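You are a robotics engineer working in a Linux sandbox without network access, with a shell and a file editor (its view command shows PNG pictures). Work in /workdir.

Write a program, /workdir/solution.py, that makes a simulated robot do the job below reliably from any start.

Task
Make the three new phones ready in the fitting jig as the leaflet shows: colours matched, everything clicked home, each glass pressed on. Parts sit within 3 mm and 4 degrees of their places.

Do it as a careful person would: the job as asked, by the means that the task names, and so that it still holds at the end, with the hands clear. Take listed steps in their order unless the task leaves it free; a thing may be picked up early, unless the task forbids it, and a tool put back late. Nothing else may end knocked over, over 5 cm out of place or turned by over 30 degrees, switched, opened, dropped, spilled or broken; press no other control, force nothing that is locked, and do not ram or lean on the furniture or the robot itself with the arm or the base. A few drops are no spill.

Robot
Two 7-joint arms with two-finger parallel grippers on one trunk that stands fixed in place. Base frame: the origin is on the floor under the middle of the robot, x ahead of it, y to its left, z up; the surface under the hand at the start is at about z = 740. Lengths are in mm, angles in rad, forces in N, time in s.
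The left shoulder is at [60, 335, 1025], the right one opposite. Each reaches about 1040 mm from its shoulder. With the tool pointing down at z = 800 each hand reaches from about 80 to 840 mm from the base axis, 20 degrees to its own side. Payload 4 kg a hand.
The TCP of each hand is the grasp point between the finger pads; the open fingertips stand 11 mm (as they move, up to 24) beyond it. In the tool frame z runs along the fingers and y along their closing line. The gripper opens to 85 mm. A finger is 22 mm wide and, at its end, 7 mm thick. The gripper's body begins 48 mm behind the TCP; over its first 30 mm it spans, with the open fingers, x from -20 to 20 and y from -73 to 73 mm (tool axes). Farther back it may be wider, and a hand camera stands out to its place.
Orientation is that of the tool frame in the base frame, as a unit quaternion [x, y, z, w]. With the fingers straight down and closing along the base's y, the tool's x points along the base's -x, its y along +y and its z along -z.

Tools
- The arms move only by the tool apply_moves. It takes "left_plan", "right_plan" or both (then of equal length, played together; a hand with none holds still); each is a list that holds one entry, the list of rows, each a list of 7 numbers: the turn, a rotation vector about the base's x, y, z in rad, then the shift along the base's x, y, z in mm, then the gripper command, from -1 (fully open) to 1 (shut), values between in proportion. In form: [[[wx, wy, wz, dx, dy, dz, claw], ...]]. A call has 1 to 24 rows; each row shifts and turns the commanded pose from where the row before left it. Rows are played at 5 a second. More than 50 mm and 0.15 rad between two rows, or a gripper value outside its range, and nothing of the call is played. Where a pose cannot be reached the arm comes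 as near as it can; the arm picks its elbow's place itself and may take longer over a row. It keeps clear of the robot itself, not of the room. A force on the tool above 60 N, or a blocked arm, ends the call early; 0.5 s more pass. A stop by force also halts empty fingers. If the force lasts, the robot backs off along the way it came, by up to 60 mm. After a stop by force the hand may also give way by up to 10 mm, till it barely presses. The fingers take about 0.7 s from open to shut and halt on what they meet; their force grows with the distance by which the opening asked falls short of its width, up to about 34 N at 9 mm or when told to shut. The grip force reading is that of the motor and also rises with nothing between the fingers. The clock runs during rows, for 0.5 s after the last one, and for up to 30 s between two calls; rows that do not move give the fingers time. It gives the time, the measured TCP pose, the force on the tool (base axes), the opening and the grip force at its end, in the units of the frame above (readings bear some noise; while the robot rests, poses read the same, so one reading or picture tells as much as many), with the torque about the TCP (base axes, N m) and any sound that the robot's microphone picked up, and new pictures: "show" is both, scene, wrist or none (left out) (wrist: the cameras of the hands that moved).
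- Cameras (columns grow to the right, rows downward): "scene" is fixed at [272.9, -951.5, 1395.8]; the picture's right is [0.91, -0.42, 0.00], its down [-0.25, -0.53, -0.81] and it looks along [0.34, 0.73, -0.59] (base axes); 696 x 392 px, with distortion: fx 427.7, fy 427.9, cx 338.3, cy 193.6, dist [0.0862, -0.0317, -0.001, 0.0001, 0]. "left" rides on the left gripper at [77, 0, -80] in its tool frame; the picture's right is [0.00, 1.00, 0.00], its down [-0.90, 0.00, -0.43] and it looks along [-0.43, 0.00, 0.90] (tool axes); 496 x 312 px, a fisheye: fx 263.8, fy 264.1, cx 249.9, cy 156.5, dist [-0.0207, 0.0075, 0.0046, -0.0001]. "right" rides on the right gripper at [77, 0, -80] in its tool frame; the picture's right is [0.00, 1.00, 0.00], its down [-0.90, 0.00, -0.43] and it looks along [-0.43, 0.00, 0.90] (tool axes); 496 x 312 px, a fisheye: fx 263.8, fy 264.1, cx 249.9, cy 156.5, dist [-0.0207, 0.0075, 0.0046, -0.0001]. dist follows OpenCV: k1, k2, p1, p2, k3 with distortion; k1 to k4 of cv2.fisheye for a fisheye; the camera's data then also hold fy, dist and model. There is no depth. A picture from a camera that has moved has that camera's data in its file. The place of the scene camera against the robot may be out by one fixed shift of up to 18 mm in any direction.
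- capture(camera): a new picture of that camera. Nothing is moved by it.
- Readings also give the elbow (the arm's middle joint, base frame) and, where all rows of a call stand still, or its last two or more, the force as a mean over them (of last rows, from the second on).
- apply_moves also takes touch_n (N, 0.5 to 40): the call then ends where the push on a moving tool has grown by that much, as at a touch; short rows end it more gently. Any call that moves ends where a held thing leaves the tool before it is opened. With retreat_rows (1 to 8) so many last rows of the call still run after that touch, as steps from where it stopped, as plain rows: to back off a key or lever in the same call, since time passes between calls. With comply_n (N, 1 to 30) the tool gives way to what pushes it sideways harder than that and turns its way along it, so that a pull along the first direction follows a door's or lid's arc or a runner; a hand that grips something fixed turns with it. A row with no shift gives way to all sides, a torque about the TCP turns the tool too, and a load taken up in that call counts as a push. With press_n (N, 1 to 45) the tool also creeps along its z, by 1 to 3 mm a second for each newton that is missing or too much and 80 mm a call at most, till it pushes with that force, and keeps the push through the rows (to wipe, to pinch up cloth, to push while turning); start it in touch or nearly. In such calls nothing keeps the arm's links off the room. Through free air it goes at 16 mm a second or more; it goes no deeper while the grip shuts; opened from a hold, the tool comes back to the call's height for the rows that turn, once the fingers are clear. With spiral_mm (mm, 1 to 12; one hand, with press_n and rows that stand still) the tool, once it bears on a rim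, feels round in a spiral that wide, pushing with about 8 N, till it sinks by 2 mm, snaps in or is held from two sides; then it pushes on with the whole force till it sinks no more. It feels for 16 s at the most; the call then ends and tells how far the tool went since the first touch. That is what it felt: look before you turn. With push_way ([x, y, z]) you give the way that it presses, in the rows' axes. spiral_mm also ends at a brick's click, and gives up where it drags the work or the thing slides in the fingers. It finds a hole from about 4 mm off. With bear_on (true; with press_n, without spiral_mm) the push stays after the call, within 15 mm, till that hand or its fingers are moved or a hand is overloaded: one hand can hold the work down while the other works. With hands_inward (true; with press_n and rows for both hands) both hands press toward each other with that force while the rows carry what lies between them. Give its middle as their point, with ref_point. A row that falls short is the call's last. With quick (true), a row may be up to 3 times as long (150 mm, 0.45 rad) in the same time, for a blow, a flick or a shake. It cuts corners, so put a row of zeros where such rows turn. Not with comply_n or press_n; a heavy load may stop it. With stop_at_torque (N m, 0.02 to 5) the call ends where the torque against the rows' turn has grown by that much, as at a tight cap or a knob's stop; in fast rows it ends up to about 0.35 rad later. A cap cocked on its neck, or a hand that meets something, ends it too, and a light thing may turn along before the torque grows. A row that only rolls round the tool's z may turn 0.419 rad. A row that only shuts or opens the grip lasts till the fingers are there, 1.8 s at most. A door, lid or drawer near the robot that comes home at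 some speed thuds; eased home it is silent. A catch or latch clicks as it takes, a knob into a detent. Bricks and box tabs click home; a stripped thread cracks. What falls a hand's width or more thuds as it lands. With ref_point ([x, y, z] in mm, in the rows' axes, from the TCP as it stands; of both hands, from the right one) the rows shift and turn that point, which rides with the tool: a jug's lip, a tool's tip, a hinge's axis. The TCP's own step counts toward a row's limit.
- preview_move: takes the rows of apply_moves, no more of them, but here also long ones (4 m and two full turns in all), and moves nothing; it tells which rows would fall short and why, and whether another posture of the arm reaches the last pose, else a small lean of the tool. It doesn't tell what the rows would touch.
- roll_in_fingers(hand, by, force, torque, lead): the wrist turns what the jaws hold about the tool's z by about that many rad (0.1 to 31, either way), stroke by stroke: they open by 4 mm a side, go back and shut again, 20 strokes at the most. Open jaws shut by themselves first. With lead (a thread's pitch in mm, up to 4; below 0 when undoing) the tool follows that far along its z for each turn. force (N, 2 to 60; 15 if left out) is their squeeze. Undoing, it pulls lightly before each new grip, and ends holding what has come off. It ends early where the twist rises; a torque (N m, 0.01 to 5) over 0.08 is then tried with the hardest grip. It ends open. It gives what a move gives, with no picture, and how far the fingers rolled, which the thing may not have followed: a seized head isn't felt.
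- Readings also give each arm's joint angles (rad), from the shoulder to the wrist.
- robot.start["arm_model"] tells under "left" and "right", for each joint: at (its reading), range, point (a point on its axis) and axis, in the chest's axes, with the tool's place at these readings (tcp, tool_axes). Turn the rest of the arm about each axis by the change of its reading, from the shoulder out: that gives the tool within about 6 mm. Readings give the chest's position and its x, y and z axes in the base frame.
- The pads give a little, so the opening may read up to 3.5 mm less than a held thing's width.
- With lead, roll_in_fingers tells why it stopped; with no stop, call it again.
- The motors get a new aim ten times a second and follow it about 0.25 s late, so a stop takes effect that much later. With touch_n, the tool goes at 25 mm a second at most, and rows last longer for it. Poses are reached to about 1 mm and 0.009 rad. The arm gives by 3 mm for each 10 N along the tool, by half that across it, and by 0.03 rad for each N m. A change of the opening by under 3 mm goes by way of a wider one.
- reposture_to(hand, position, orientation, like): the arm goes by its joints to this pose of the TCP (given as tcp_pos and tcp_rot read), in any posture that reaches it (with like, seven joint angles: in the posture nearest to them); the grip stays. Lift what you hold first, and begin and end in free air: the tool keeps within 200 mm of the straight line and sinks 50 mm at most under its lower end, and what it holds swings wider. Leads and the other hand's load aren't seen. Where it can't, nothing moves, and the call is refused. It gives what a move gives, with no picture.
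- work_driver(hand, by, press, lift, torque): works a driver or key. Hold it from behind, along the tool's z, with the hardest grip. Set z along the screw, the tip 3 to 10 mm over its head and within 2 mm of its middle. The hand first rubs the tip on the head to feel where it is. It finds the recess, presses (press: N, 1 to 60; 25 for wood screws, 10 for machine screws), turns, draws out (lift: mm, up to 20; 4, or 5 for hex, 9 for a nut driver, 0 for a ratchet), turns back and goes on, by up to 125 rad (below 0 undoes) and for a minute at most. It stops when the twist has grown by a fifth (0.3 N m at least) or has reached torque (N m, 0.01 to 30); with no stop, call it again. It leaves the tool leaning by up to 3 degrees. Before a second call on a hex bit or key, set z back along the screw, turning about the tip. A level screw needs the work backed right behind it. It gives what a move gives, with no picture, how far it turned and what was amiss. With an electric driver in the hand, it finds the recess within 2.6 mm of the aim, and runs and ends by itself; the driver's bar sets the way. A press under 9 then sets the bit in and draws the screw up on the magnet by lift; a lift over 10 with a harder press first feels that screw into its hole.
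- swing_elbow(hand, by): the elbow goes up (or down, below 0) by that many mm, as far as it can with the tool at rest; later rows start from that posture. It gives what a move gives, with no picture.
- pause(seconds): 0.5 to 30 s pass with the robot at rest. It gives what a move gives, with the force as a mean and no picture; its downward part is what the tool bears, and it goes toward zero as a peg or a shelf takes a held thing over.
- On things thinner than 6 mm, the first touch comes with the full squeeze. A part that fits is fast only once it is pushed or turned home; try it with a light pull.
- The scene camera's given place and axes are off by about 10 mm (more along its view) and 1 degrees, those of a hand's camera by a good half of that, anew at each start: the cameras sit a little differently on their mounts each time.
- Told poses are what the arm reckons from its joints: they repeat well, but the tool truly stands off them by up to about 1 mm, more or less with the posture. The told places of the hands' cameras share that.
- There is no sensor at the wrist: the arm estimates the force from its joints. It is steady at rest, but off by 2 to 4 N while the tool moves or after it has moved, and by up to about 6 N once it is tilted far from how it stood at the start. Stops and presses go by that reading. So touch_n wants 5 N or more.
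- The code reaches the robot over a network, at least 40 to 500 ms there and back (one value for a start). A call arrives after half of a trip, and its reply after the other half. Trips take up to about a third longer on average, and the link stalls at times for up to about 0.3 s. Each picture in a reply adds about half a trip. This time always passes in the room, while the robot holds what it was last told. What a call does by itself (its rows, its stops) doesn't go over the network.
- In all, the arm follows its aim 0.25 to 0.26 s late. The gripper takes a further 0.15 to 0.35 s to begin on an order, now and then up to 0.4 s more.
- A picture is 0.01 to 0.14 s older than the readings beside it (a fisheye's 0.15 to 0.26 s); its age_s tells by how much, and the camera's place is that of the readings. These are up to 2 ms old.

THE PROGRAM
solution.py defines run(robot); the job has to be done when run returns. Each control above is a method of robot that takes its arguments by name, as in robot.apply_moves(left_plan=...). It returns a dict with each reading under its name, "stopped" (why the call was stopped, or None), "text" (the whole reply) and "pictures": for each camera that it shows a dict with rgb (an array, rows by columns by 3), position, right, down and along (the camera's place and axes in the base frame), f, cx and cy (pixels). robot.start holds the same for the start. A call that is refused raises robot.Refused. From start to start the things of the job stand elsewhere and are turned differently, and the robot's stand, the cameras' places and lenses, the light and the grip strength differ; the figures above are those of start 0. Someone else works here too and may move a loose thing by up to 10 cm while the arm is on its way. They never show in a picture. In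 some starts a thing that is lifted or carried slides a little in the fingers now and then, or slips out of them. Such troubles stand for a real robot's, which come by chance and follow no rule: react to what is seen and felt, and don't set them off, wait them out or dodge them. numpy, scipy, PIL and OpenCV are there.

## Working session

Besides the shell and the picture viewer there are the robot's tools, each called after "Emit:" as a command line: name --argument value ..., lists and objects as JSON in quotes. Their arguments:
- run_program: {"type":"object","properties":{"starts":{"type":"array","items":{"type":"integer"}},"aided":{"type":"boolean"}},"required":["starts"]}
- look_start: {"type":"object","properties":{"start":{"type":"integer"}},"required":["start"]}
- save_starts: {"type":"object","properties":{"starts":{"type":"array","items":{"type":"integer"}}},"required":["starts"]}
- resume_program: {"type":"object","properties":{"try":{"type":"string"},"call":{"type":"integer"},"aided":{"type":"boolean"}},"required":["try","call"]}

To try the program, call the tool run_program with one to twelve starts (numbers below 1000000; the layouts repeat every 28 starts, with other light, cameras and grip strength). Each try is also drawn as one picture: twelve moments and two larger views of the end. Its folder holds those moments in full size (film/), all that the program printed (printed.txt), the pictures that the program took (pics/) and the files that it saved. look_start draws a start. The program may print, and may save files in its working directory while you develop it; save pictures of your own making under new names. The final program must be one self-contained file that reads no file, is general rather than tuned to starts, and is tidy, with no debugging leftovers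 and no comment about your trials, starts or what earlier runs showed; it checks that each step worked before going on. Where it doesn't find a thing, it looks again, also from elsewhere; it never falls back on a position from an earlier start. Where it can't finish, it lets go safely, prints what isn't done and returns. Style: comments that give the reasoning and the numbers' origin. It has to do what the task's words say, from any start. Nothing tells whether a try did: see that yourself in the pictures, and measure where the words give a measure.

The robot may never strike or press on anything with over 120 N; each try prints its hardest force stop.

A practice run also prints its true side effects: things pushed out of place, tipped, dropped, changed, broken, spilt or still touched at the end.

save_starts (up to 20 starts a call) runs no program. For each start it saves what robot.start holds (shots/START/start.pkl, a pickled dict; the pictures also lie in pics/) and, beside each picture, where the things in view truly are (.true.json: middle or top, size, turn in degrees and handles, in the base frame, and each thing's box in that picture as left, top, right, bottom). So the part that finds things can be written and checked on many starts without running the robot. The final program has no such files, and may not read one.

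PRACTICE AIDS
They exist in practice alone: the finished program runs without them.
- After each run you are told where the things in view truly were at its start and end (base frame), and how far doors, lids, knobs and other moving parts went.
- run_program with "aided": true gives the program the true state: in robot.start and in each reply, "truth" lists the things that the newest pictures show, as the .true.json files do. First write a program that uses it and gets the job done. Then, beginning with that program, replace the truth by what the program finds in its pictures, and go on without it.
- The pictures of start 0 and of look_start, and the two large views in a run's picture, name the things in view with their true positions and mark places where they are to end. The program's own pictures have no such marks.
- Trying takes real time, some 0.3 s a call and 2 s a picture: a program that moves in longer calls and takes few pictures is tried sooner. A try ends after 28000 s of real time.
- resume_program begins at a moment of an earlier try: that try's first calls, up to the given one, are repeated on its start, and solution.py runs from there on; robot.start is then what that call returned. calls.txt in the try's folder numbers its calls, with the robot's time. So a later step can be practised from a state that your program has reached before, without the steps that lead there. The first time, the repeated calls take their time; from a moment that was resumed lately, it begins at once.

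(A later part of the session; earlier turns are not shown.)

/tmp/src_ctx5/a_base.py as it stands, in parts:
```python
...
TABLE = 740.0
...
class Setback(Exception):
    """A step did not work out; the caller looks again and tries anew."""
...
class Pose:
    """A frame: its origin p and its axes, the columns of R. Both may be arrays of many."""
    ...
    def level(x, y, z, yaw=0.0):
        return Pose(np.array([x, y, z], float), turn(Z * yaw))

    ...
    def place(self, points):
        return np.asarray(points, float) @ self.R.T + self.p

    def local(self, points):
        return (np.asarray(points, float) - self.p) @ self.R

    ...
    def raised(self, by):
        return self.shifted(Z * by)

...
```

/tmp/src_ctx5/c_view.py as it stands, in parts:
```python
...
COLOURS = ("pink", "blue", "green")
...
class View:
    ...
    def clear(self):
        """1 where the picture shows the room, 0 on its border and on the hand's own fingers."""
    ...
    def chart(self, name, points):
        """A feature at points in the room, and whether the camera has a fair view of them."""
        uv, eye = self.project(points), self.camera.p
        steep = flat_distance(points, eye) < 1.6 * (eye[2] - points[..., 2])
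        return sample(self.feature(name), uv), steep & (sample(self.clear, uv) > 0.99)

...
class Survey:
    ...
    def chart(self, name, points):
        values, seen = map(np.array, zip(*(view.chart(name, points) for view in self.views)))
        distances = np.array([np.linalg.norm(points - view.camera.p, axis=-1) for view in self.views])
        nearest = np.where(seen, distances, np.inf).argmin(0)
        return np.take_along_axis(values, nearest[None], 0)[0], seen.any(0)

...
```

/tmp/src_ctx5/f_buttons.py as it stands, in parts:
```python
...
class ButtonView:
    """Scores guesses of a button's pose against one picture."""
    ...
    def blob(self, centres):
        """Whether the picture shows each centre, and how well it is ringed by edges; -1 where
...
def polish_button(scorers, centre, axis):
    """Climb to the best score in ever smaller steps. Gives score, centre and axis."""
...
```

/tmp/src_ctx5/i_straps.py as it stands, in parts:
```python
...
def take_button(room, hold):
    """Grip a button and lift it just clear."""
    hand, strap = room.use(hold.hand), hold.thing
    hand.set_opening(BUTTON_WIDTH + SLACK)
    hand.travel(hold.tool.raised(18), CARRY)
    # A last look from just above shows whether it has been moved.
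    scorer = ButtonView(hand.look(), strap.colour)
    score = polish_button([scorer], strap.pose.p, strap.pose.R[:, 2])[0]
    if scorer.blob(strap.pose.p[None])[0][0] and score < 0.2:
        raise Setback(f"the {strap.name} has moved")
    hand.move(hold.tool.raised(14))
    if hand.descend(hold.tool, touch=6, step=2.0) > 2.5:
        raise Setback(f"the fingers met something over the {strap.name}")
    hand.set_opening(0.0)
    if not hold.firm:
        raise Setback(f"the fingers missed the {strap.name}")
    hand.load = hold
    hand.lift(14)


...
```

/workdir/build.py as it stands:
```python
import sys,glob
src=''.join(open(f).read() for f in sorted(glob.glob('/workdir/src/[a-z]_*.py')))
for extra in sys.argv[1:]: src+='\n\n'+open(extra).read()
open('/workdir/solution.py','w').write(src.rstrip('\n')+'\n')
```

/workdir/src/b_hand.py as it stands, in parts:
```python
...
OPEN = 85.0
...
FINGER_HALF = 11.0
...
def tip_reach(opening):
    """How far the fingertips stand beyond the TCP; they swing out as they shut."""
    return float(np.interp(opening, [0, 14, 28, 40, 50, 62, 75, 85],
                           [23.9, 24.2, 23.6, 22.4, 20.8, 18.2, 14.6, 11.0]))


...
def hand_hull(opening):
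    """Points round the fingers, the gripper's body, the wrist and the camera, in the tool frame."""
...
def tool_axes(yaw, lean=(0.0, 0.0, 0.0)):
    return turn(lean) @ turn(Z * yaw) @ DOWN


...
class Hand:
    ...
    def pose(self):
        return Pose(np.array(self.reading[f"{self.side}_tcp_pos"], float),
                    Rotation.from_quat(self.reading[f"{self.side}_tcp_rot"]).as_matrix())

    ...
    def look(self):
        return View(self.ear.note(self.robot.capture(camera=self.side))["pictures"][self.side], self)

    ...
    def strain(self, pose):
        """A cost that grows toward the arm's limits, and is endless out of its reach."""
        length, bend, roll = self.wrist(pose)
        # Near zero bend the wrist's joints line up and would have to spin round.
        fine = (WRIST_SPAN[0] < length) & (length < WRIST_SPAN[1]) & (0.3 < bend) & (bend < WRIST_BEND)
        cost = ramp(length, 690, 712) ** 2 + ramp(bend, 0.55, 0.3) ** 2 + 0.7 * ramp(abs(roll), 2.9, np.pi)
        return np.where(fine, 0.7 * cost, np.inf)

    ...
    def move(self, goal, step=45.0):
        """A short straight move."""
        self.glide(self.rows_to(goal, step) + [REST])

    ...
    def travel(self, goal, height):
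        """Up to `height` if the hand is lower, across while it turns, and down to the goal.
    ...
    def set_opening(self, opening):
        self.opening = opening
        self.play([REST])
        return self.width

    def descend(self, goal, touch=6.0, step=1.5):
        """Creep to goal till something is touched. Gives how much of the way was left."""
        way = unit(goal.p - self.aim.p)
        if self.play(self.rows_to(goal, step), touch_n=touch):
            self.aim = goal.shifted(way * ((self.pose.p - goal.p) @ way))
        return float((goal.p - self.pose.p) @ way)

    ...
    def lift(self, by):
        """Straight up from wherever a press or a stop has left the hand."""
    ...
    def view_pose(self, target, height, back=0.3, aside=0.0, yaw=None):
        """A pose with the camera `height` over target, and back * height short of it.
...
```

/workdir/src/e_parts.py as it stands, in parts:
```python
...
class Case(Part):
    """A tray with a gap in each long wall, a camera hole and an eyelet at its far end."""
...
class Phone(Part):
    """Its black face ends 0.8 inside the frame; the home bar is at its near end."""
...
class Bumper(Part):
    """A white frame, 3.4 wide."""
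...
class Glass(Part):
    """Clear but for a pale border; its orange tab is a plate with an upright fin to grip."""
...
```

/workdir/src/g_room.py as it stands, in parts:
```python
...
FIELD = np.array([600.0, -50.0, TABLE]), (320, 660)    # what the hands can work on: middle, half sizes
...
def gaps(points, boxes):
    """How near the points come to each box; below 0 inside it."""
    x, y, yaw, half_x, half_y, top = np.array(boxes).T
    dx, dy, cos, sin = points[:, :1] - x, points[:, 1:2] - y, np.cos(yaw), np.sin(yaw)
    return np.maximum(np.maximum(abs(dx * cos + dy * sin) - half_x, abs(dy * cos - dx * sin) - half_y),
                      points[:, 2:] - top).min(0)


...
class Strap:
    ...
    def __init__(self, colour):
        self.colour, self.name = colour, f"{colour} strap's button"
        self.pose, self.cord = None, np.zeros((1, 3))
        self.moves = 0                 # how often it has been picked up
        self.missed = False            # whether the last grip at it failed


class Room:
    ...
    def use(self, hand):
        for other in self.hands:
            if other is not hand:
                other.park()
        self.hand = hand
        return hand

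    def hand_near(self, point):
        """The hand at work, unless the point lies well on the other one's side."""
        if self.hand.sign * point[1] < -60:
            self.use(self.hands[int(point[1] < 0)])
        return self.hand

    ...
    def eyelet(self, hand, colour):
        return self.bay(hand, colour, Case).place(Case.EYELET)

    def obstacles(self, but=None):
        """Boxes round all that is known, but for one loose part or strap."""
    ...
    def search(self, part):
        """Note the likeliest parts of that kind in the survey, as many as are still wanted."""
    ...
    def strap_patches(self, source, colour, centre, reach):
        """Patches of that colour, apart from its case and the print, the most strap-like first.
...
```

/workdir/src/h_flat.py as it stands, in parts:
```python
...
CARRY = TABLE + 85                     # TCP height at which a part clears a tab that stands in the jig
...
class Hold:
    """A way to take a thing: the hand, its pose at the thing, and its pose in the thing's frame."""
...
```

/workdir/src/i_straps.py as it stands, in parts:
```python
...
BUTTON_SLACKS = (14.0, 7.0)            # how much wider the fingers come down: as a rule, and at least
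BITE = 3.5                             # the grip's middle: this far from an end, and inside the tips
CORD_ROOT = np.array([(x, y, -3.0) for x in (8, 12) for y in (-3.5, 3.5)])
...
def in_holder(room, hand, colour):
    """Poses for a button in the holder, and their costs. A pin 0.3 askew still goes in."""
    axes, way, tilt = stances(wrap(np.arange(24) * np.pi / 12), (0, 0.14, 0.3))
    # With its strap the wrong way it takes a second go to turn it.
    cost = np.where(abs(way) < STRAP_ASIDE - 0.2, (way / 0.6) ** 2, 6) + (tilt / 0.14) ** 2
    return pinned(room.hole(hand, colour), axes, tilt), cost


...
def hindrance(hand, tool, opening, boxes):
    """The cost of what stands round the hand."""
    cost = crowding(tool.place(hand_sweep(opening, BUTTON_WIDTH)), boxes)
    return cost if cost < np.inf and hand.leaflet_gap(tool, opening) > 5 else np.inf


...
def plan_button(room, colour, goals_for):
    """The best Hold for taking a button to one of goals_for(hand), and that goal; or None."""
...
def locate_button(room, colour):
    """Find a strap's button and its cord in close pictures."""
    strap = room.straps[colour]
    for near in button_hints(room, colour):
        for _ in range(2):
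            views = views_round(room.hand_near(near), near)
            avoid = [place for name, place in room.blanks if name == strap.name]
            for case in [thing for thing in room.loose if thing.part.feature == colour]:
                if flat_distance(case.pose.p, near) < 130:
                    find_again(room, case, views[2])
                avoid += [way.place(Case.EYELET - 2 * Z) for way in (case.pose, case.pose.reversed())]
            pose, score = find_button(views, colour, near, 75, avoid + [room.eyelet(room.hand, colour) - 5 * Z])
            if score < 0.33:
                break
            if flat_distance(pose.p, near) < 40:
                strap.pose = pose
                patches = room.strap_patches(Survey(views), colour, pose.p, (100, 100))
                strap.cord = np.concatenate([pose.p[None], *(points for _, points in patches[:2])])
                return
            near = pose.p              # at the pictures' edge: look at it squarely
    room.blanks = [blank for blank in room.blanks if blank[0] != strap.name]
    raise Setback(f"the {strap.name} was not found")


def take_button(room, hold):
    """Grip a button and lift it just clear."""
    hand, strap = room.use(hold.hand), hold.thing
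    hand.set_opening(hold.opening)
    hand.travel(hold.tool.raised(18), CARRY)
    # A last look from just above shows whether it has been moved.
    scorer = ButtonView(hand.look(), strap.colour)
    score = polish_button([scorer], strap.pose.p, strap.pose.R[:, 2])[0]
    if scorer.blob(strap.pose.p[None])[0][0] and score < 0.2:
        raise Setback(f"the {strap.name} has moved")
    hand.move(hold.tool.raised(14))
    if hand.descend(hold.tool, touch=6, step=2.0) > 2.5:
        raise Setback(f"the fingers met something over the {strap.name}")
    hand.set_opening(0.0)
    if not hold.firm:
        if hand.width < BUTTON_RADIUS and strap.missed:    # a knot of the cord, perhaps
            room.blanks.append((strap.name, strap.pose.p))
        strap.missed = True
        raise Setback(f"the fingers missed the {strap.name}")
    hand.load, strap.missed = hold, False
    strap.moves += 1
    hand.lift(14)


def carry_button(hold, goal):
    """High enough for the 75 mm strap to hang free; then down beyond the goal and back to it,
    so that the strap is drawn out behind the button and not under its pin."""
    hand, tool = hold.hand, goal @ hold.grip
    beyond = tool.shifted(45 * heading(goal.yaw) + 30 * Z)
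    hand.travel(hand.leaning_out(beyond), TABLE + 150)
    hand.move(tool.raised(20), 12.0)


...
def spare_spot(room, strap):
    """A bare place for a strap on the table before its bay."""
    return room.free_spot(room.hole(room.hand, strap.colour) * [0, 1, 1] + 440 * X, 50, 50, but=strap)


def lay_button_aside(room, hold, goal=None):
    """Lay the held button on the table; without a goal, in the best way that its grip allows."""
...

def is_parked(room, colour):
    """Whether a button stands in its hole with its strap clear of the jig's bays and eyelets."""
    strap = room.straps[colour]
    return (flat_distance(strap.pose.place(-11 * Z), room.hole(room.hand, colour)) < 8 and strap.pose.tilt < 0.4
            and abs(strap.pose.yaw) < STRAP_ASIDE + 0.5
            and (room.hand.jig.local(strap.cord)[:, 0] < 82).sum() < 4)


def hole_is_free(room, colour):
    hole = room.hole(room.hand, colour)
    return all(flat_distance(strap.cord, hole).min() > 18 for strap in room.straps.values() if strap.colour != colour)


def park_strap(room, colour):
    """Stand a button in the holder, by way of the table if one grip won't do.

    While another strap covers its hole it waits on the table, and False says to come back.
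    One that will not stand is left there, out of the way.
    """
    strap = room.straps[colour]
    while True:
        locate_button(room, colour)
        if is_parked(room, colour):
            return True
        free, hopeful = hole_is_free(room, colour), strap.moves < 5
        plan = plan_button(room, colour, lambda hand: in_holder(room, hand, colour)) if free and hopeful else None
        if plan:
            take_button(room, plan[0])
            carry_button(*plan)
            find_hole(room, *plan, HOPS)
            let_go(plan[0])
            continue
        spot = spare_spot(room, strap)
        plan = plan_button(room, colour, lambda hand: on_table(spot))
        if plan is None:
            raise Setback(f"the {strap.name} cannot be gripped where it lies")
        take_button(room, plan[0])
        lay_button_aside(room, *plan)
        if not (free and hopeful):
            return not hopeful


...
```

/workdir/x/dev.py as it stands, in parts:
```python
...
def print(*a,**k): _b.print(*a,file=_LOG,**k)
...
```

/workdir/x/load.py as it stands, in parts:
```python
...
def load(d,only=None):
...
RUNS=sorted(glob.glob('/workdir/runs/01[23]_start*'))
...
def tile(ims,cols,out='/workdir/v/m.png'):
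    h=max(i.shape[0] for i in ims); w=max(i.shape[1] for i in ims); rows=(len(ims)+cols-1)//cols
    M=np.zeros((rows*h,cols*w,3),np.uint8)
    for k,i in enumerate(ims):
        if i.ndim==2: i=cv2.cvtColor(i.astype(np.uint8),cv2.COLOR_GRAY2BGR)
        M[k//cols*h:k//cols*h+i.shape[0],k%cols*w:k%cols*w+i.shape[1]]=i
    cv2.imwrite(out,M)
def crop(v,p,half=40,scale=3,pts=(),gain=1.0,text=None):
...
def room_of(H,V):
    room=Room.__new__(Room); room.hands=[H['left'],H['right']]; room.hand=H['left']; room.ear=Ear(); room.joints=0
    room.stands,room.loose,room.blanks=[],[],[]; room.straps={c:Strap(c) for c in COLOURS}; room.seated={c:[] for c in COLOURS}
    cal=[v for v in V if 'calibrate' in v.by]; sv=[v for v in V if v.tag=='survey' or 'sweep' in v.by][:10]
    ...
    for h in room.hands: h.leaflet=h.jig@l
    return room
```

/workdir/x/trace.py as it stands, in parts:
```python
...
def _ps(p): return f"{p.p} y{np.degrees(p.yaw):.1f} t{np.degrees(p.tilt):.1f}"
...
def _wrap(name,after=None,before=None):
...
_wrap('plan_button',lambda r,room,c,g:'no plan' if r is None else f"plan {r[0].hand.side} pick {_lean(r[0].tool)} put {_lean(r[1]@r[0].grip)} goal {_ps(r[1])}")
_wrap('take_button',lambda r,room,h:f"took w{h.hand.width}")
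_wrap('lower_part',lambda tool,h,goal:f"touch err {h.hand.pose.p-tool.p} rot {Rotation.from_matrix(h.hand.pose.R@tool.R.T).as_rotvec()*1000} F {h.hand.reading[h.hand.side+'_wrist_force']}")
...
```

View /workdir/v/m.png

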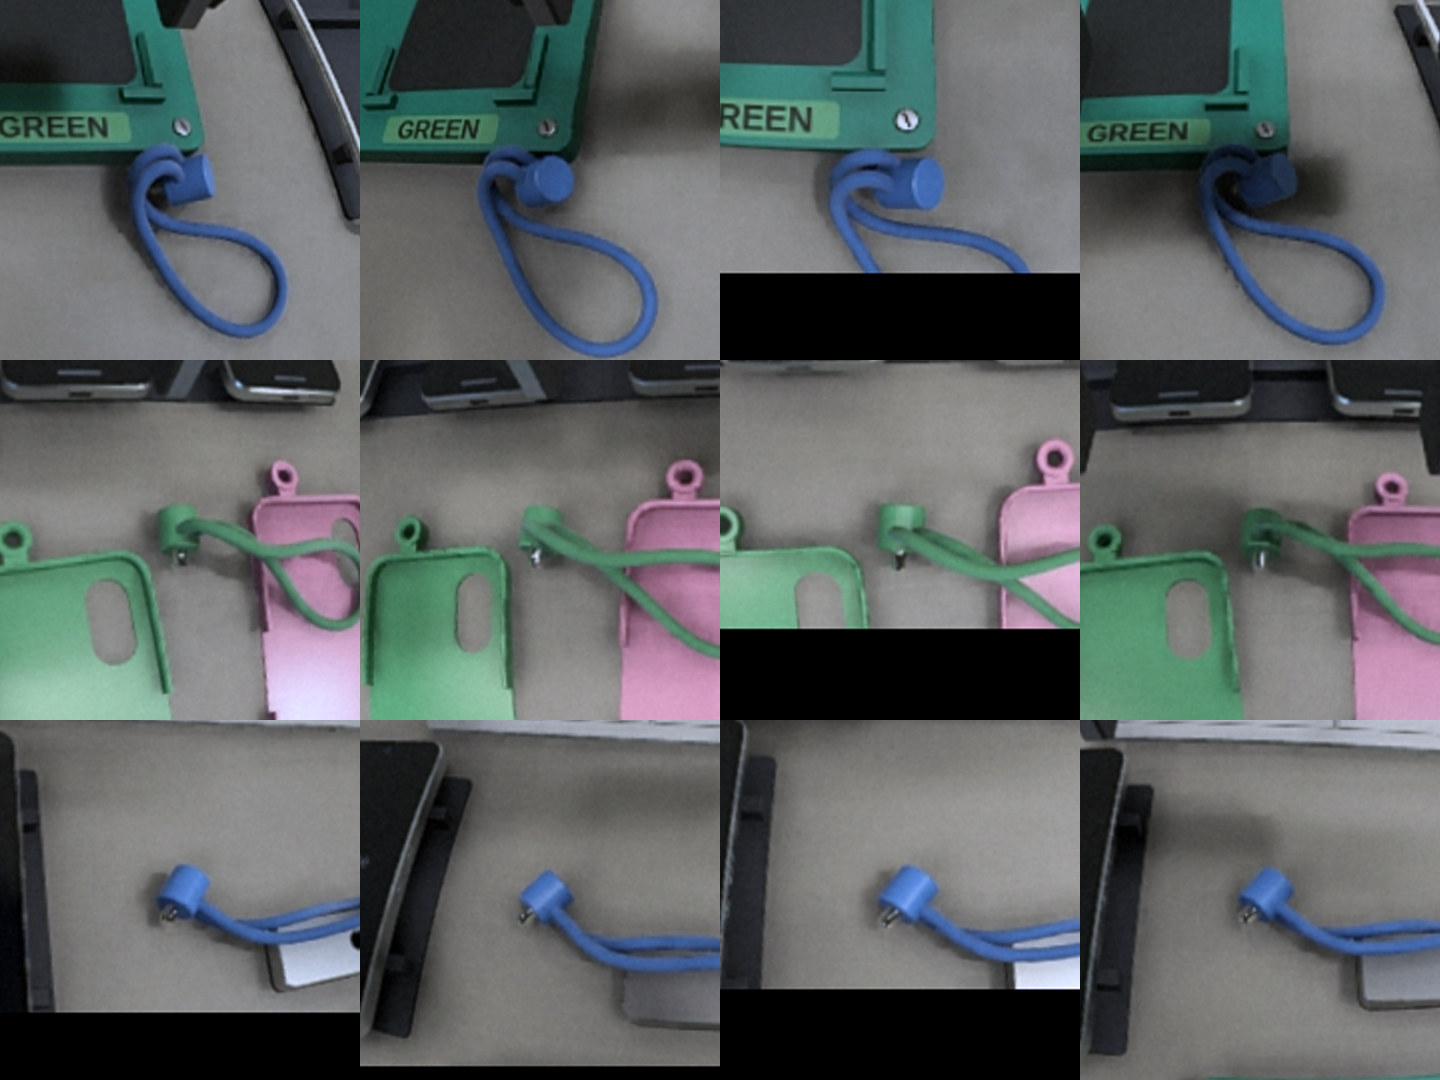

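```bash
cd /workdir; python3 - <<'E'
def sub(f,a,b,n=1):
    s=open(f).read(); assert s.count(a)==1,(f,a,s.count(a)); open(f,'w').write(s.replace(a,b))
f='src/i_straps.py'
sub(f,'''def is_parked(room, colour):''','''def plan_cord(room, strap):
    """The best Hold across a strap's cord, with none of it under the fingers; or None."""
    boxes, opening = np.array(room.obstacles(but=strap)), 26.0
    best, hold = np.inf, None
    for point, yaw, pitch in product(strap.cord[::2], np.arange(12) * np.pi / 6, (0, -0.25, 0.25)):
        spot = Pose.level(*point[:2], boxes[gaps(point[None] * [1, 1, 0], boxes) < 0, 5].max() + 2, yaw)
        axes = tool_axes(0, -pitch * Y)                # pitched, the fingers' lower corner does the gripping
        grip = Pose(np.array([24 * pitch, 0, FINGER_HALF * abs(pitch)]) - tip_reach(0) * axes[:, 2], axes)
        x, y, _ = abs(spot.local(strap.cord)).T
        cost = (((x < 16) & (abs(y - 17) < 8)).sum() - min(((x < 8) & (y < 4)).sum(), 8)
                + 20 * abs(pitch) + 0.2 * (spot.p[2] - TABLE))
        for hand in room.hands if cost < best else ():
            total = cost + hand.strain(spot @ grip) + hindrance(hand, spot.raised(1) @ grip, opening, boxes)
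            if total < best:
                best, hold = total, Hold(hand, spot @ grip, grip, strap, CORD, opening)
    return hold


def pull_by_cord(room, strap):
    """Lift a strap by its cord and lay it on the open table, as its button is hemmed in or hidden."""
    middle = strap.cord.mean(0)
    hand = room.hand_near(middle)
    hand.set_opening(OPEN)
    hand.travel(hand.view_pose(middle, 170, 0.05), CARRY)
    patches = room.strap_patches(hand.look(), strap.colour, middle, (90, 90))
    strap.cord = patches[0][1] if patches else strap.cord
    hold = plan_cord(room, strap) if patches else None
    if hold is None:
        raise Setback(f"the {strap.colour} strap cannot be gripped where it lies")
    hand = room.use(hold.hand)
    hand.set_opening(hold.opening)
    hand.travel(hold.tool.raised(20), CARRY)
    hand.descend(hold.tool.raised(-12), touch=5)
    hand.move(hand.pose.raised(1))
    hold.width = hand.set_opening(0.0)                 # one strand or two
    if not 1 < hold.width < 3 * CORD:
        raise Setback(f"the fingers missed the {strap.colour} strap")
    hand.load = hold
    hand.lift(14)
    lay_button_aside(room, hold, Pose(spare_spot(room, strap) + 8 * Z, hand.aim.R @ hold.grip.R.T))


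def is_parked(room, colour):''')
sub(f,'''BITE = 3.5 ''','''CORD = 4.0                             # its thickness
BITE = 3.5 ''')
sub(f,'''    room.blanks = [blank for blank in room.blanks if blank[0] != strap.name]
    raise Setback(f"the {strap.name} was not found")
''','''    room.blanks = [blank for blank in room.blanks if blank[0] != strap.name]
    for _, strap.cord in room.strap_patches(room.survey, colour, *FIELD)[:1]:
        pull_by_cord(room, strap)
    raise Setback(f"the {strap.name} was not found")
''')
sub(f,'''        if plan is None:
            raise Setback(f"the {strap.name} cannot be gripped where it lies")
        take_button(room, plan[0])
        lay_button_aside(room, *plan)
''','''        if plan is None or strap.missed > 2:
            pull_by_cord(room, strap)
        else:
            take_button(room, plan[0])
            lay_button_aside(room, *plan)
''')
sub(f,'''free, hopeful = hole_is_free(room, colour), strap.moves < 5
        plan = plan_button(room, colour, lambda hand: in_holder(room, hand, colour)) if free and hopeful else None
        if plan:''','''free, hopeful = hole_is_free(room, colour), strap.moves < 5
        plan = plan_button(room, colour, lambda hand: in_holder(room, hand, colour)) if free and hopeful else None
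        if plan and strap.missed <= 2:''')
sub(f,'''    hand.load = hold
    hand.lift(14)
    lay_button_aside(room, hold, Pose(spare''','''    lift_strap(hold)
    lay_button_aside(room, hold, Pose(spare''')
s=open(f).read(); a=s.index('def take_button('); b=s.index('def carry_button(')
s=s[:a]+'''def lift_strap(hold):
    hold.hand.load = hold
    hold.thing.missed, hold.thing.moves = 0, hold.thing.moves + 1
    hold.hand.lift(14)


def take_button(room, hold):
    """Grip a button and lift it just clear."""
    hand, strap = room.use(hold.hand), hold.thing
    strap.missed += 1
    hand.set_opening(hold.opening)
    hand.travel(hold.tool.raised(18), CARRY)
    # A last look from just above shows whether it has been moved.
    scorer = ButtonView(hand.look(), strap.colour)
    score = polish_button([scorer], strap.pose.p, strap.pose.R[:, 2])[0]
    if scorer.blob(strap.pose.p[None])[0][0] and score < 0.2:
        raise Setback(f"the {strap.name} has moved")
    hand.move(hold.tool.raised(14))
    if hand.descend(hold.tool, touch=6, step=2.0) > 2.5:
        raise Setback(f"the fingers met something over the {strap.name}")
    hand.set_opening(0.0)
    if not hold.firm:
        raise Setback(f"the fingers missed the {strap.name}")
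    lift_strap(hold)


'''+s[b:]
open(f,'w').write(s)
sub(f,'''            avoid = [place for name, place in room.blanks if name == strap.name]
''','''            avoid = [room.eyelet(room.hand, colour) - 5 * Z]
''')
sub(f,'''75, avoid + [room.eyelet(room.hand, colour) - 5 * Z])''','''75, avoid)''')
sub(f,'''    room.blanks = [blank for blank in room.blanks if blank[0] != strap.name]
''','')
sub(f,'''    if plan is None:
        park_strap(room, colour)''','''    if plan is None or strap.missed > 2:
        park_strap(room, colour)''')
sub('src/g_room.py','''        self.missed = False            # whether the last grip at it failed''','''        self.missed = 0                # how many grips at it have failed since''')
sub('x/trace.py',"_wrap('take_button'","""_wrap('plan_cord',lambda h,room,s:'no cord plan' if h is None else f"cord plan {h.hand.side} {_ps(h.tool)}")
_wrap('take_button'""")
E
cat > t8.py <<'E'
exec(open('x/load.py').read())
ims=[]
for d in RUNS:
    H,V=load(d); room=room_of(H,V)
    if d[-2:] not in ('32','46','34','47'): continue
    for part in [Case(c) for c in COLOURS]+[Phone(),Bumper(),Glass()]: room.search(part)
    for i,v in enumerate(V):
        if isinstance(v.tag,tuple) and v.tag[0]=='button' and v.tag[2]==0:
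            c=np.array(v.tag[1]); col=max(COLOURS,key=lambda k:sum(w.chart(k,c[None]+[0,0,2])[0][0] for w in V[i:i+4]))
            w=V[i+3]; P=room.strap_patches(w,col,c,(90,90)); s=room.straps[col]
            if not P: print('none'); continue
            s.cord=P[0][1]; t0=time.time(); h=plan_cord(room,s); print(d[-2:],col,len(s.cord),h and (h.hand.side,h.tool.p),time.time()-t0)
            pts=[(s.cord,(255,255,255))]
            if h: pts.append((h.tool.place([p for p in hand_hull(26.) if p[2]>20]),(0,0,255)))
            ims.append(crop(w,s.cord.mean(0),100,1.6,pts))
tile(ims,4)
E
python3 t8.py
```

```text
none
32 blue 99 ('left', array([ 480. , -167. ,  765.9])) 0.2047255039215088
32 green 115 ('left', array([735.6,  48.5, 777.9])) 0.7759003639221191
34 green 84 ('left', array([570.5, 177. , 765.9])) 0.16063809394836426
34 pink 76 ('right', array([ 750.1, -133. ,  767.9])) 0.29180479049682617
34 blue 49 ('right', array([751.1, -68. , 767.9])) 0.179764986038208
46 green 73 ('left', array([650. , 239. , 765.9])) 0.14712166786193848
46 pink 27 ('left', array([580. , 135. , 777.9])) 0.1949448585510254
46 blue 91 ('left', array([773.6, 118. , 767.9])) 1.4882287979125977
47 pink 83 ('left', array([670.5, 256. , 771.9])) 0.30077219009399414
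47 green 87 ('left', array([484. , 135.5, 765.9])) 0.19197607040405273
47 blue 50 ('right', array([ 799.6, -217. ,  767.9])) 0.21338558197021484
```

View /workdir/v/m.png

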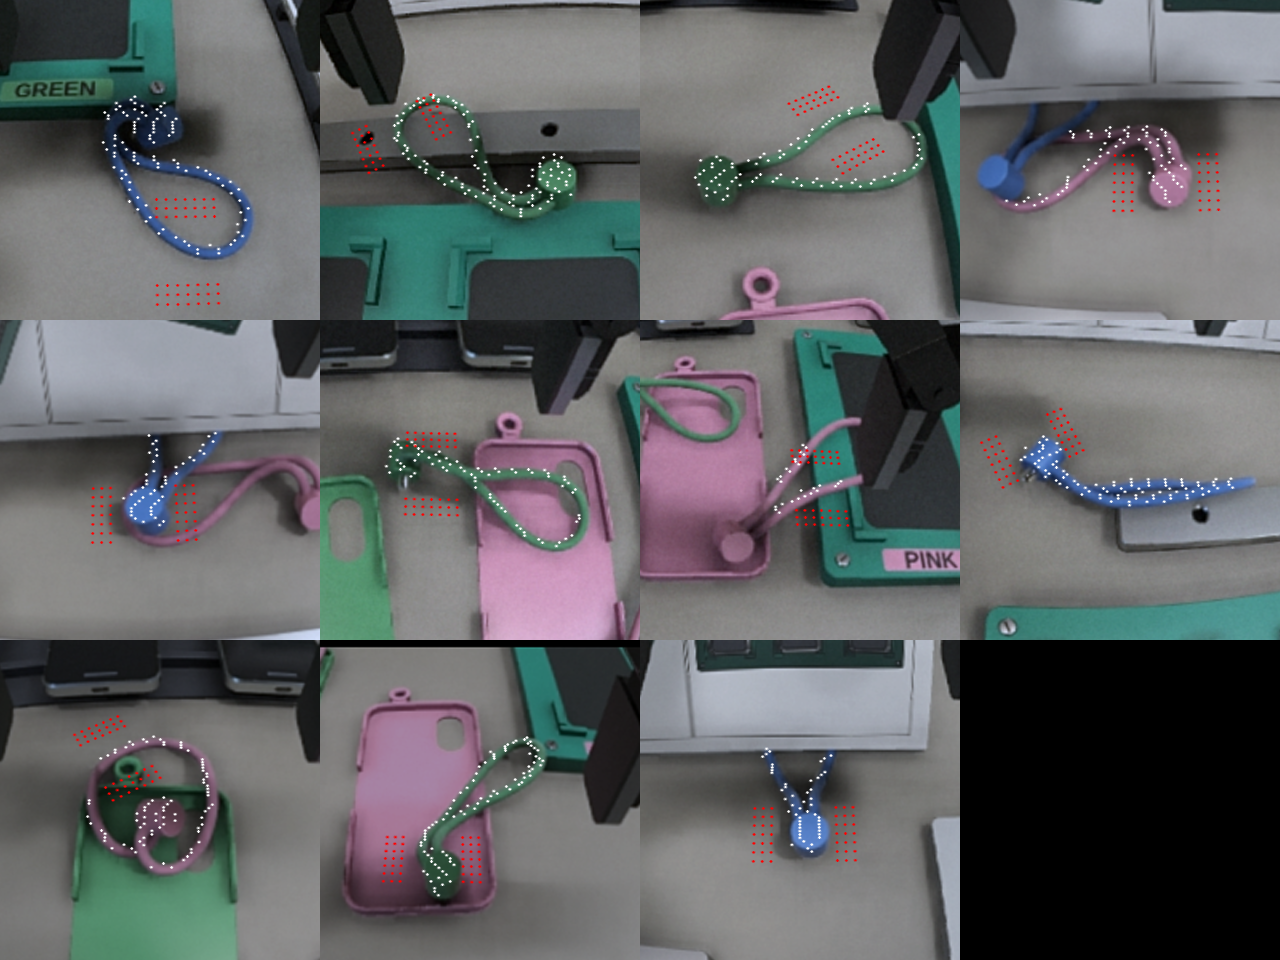

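```bash
cd /workdir; python3 - <<'E'
def sub(f,a,b,n=1):
    s=open(f).read(); assert s.count(a)==1,(f,a,s.count(a)); open(f,'w').write(s.replace(a,b))
f='src/i_straps.py'
sub(f,'''    hold.width = hand.set_opening(0.0)                 # one strand or two
    if not 1 < hold.width < 3 * CORD:''','''    hold.width = hand.set_opening(0.0)                 # one strand, two, or the button itself
    if hold.width < 1:''')
sub(f,'''CORD = 4.0                             # its thickness
''','')
sub(f,"strap, CORD, opening)","strap, 4.0, opening)")
E
python3 build.py x/dev.py x/trace.py; python3 -c "import solution"; rm -f log.txt; df -h . | tail -1
```

```text
/dev/vda        252G  3.0G   79G   4% /
```

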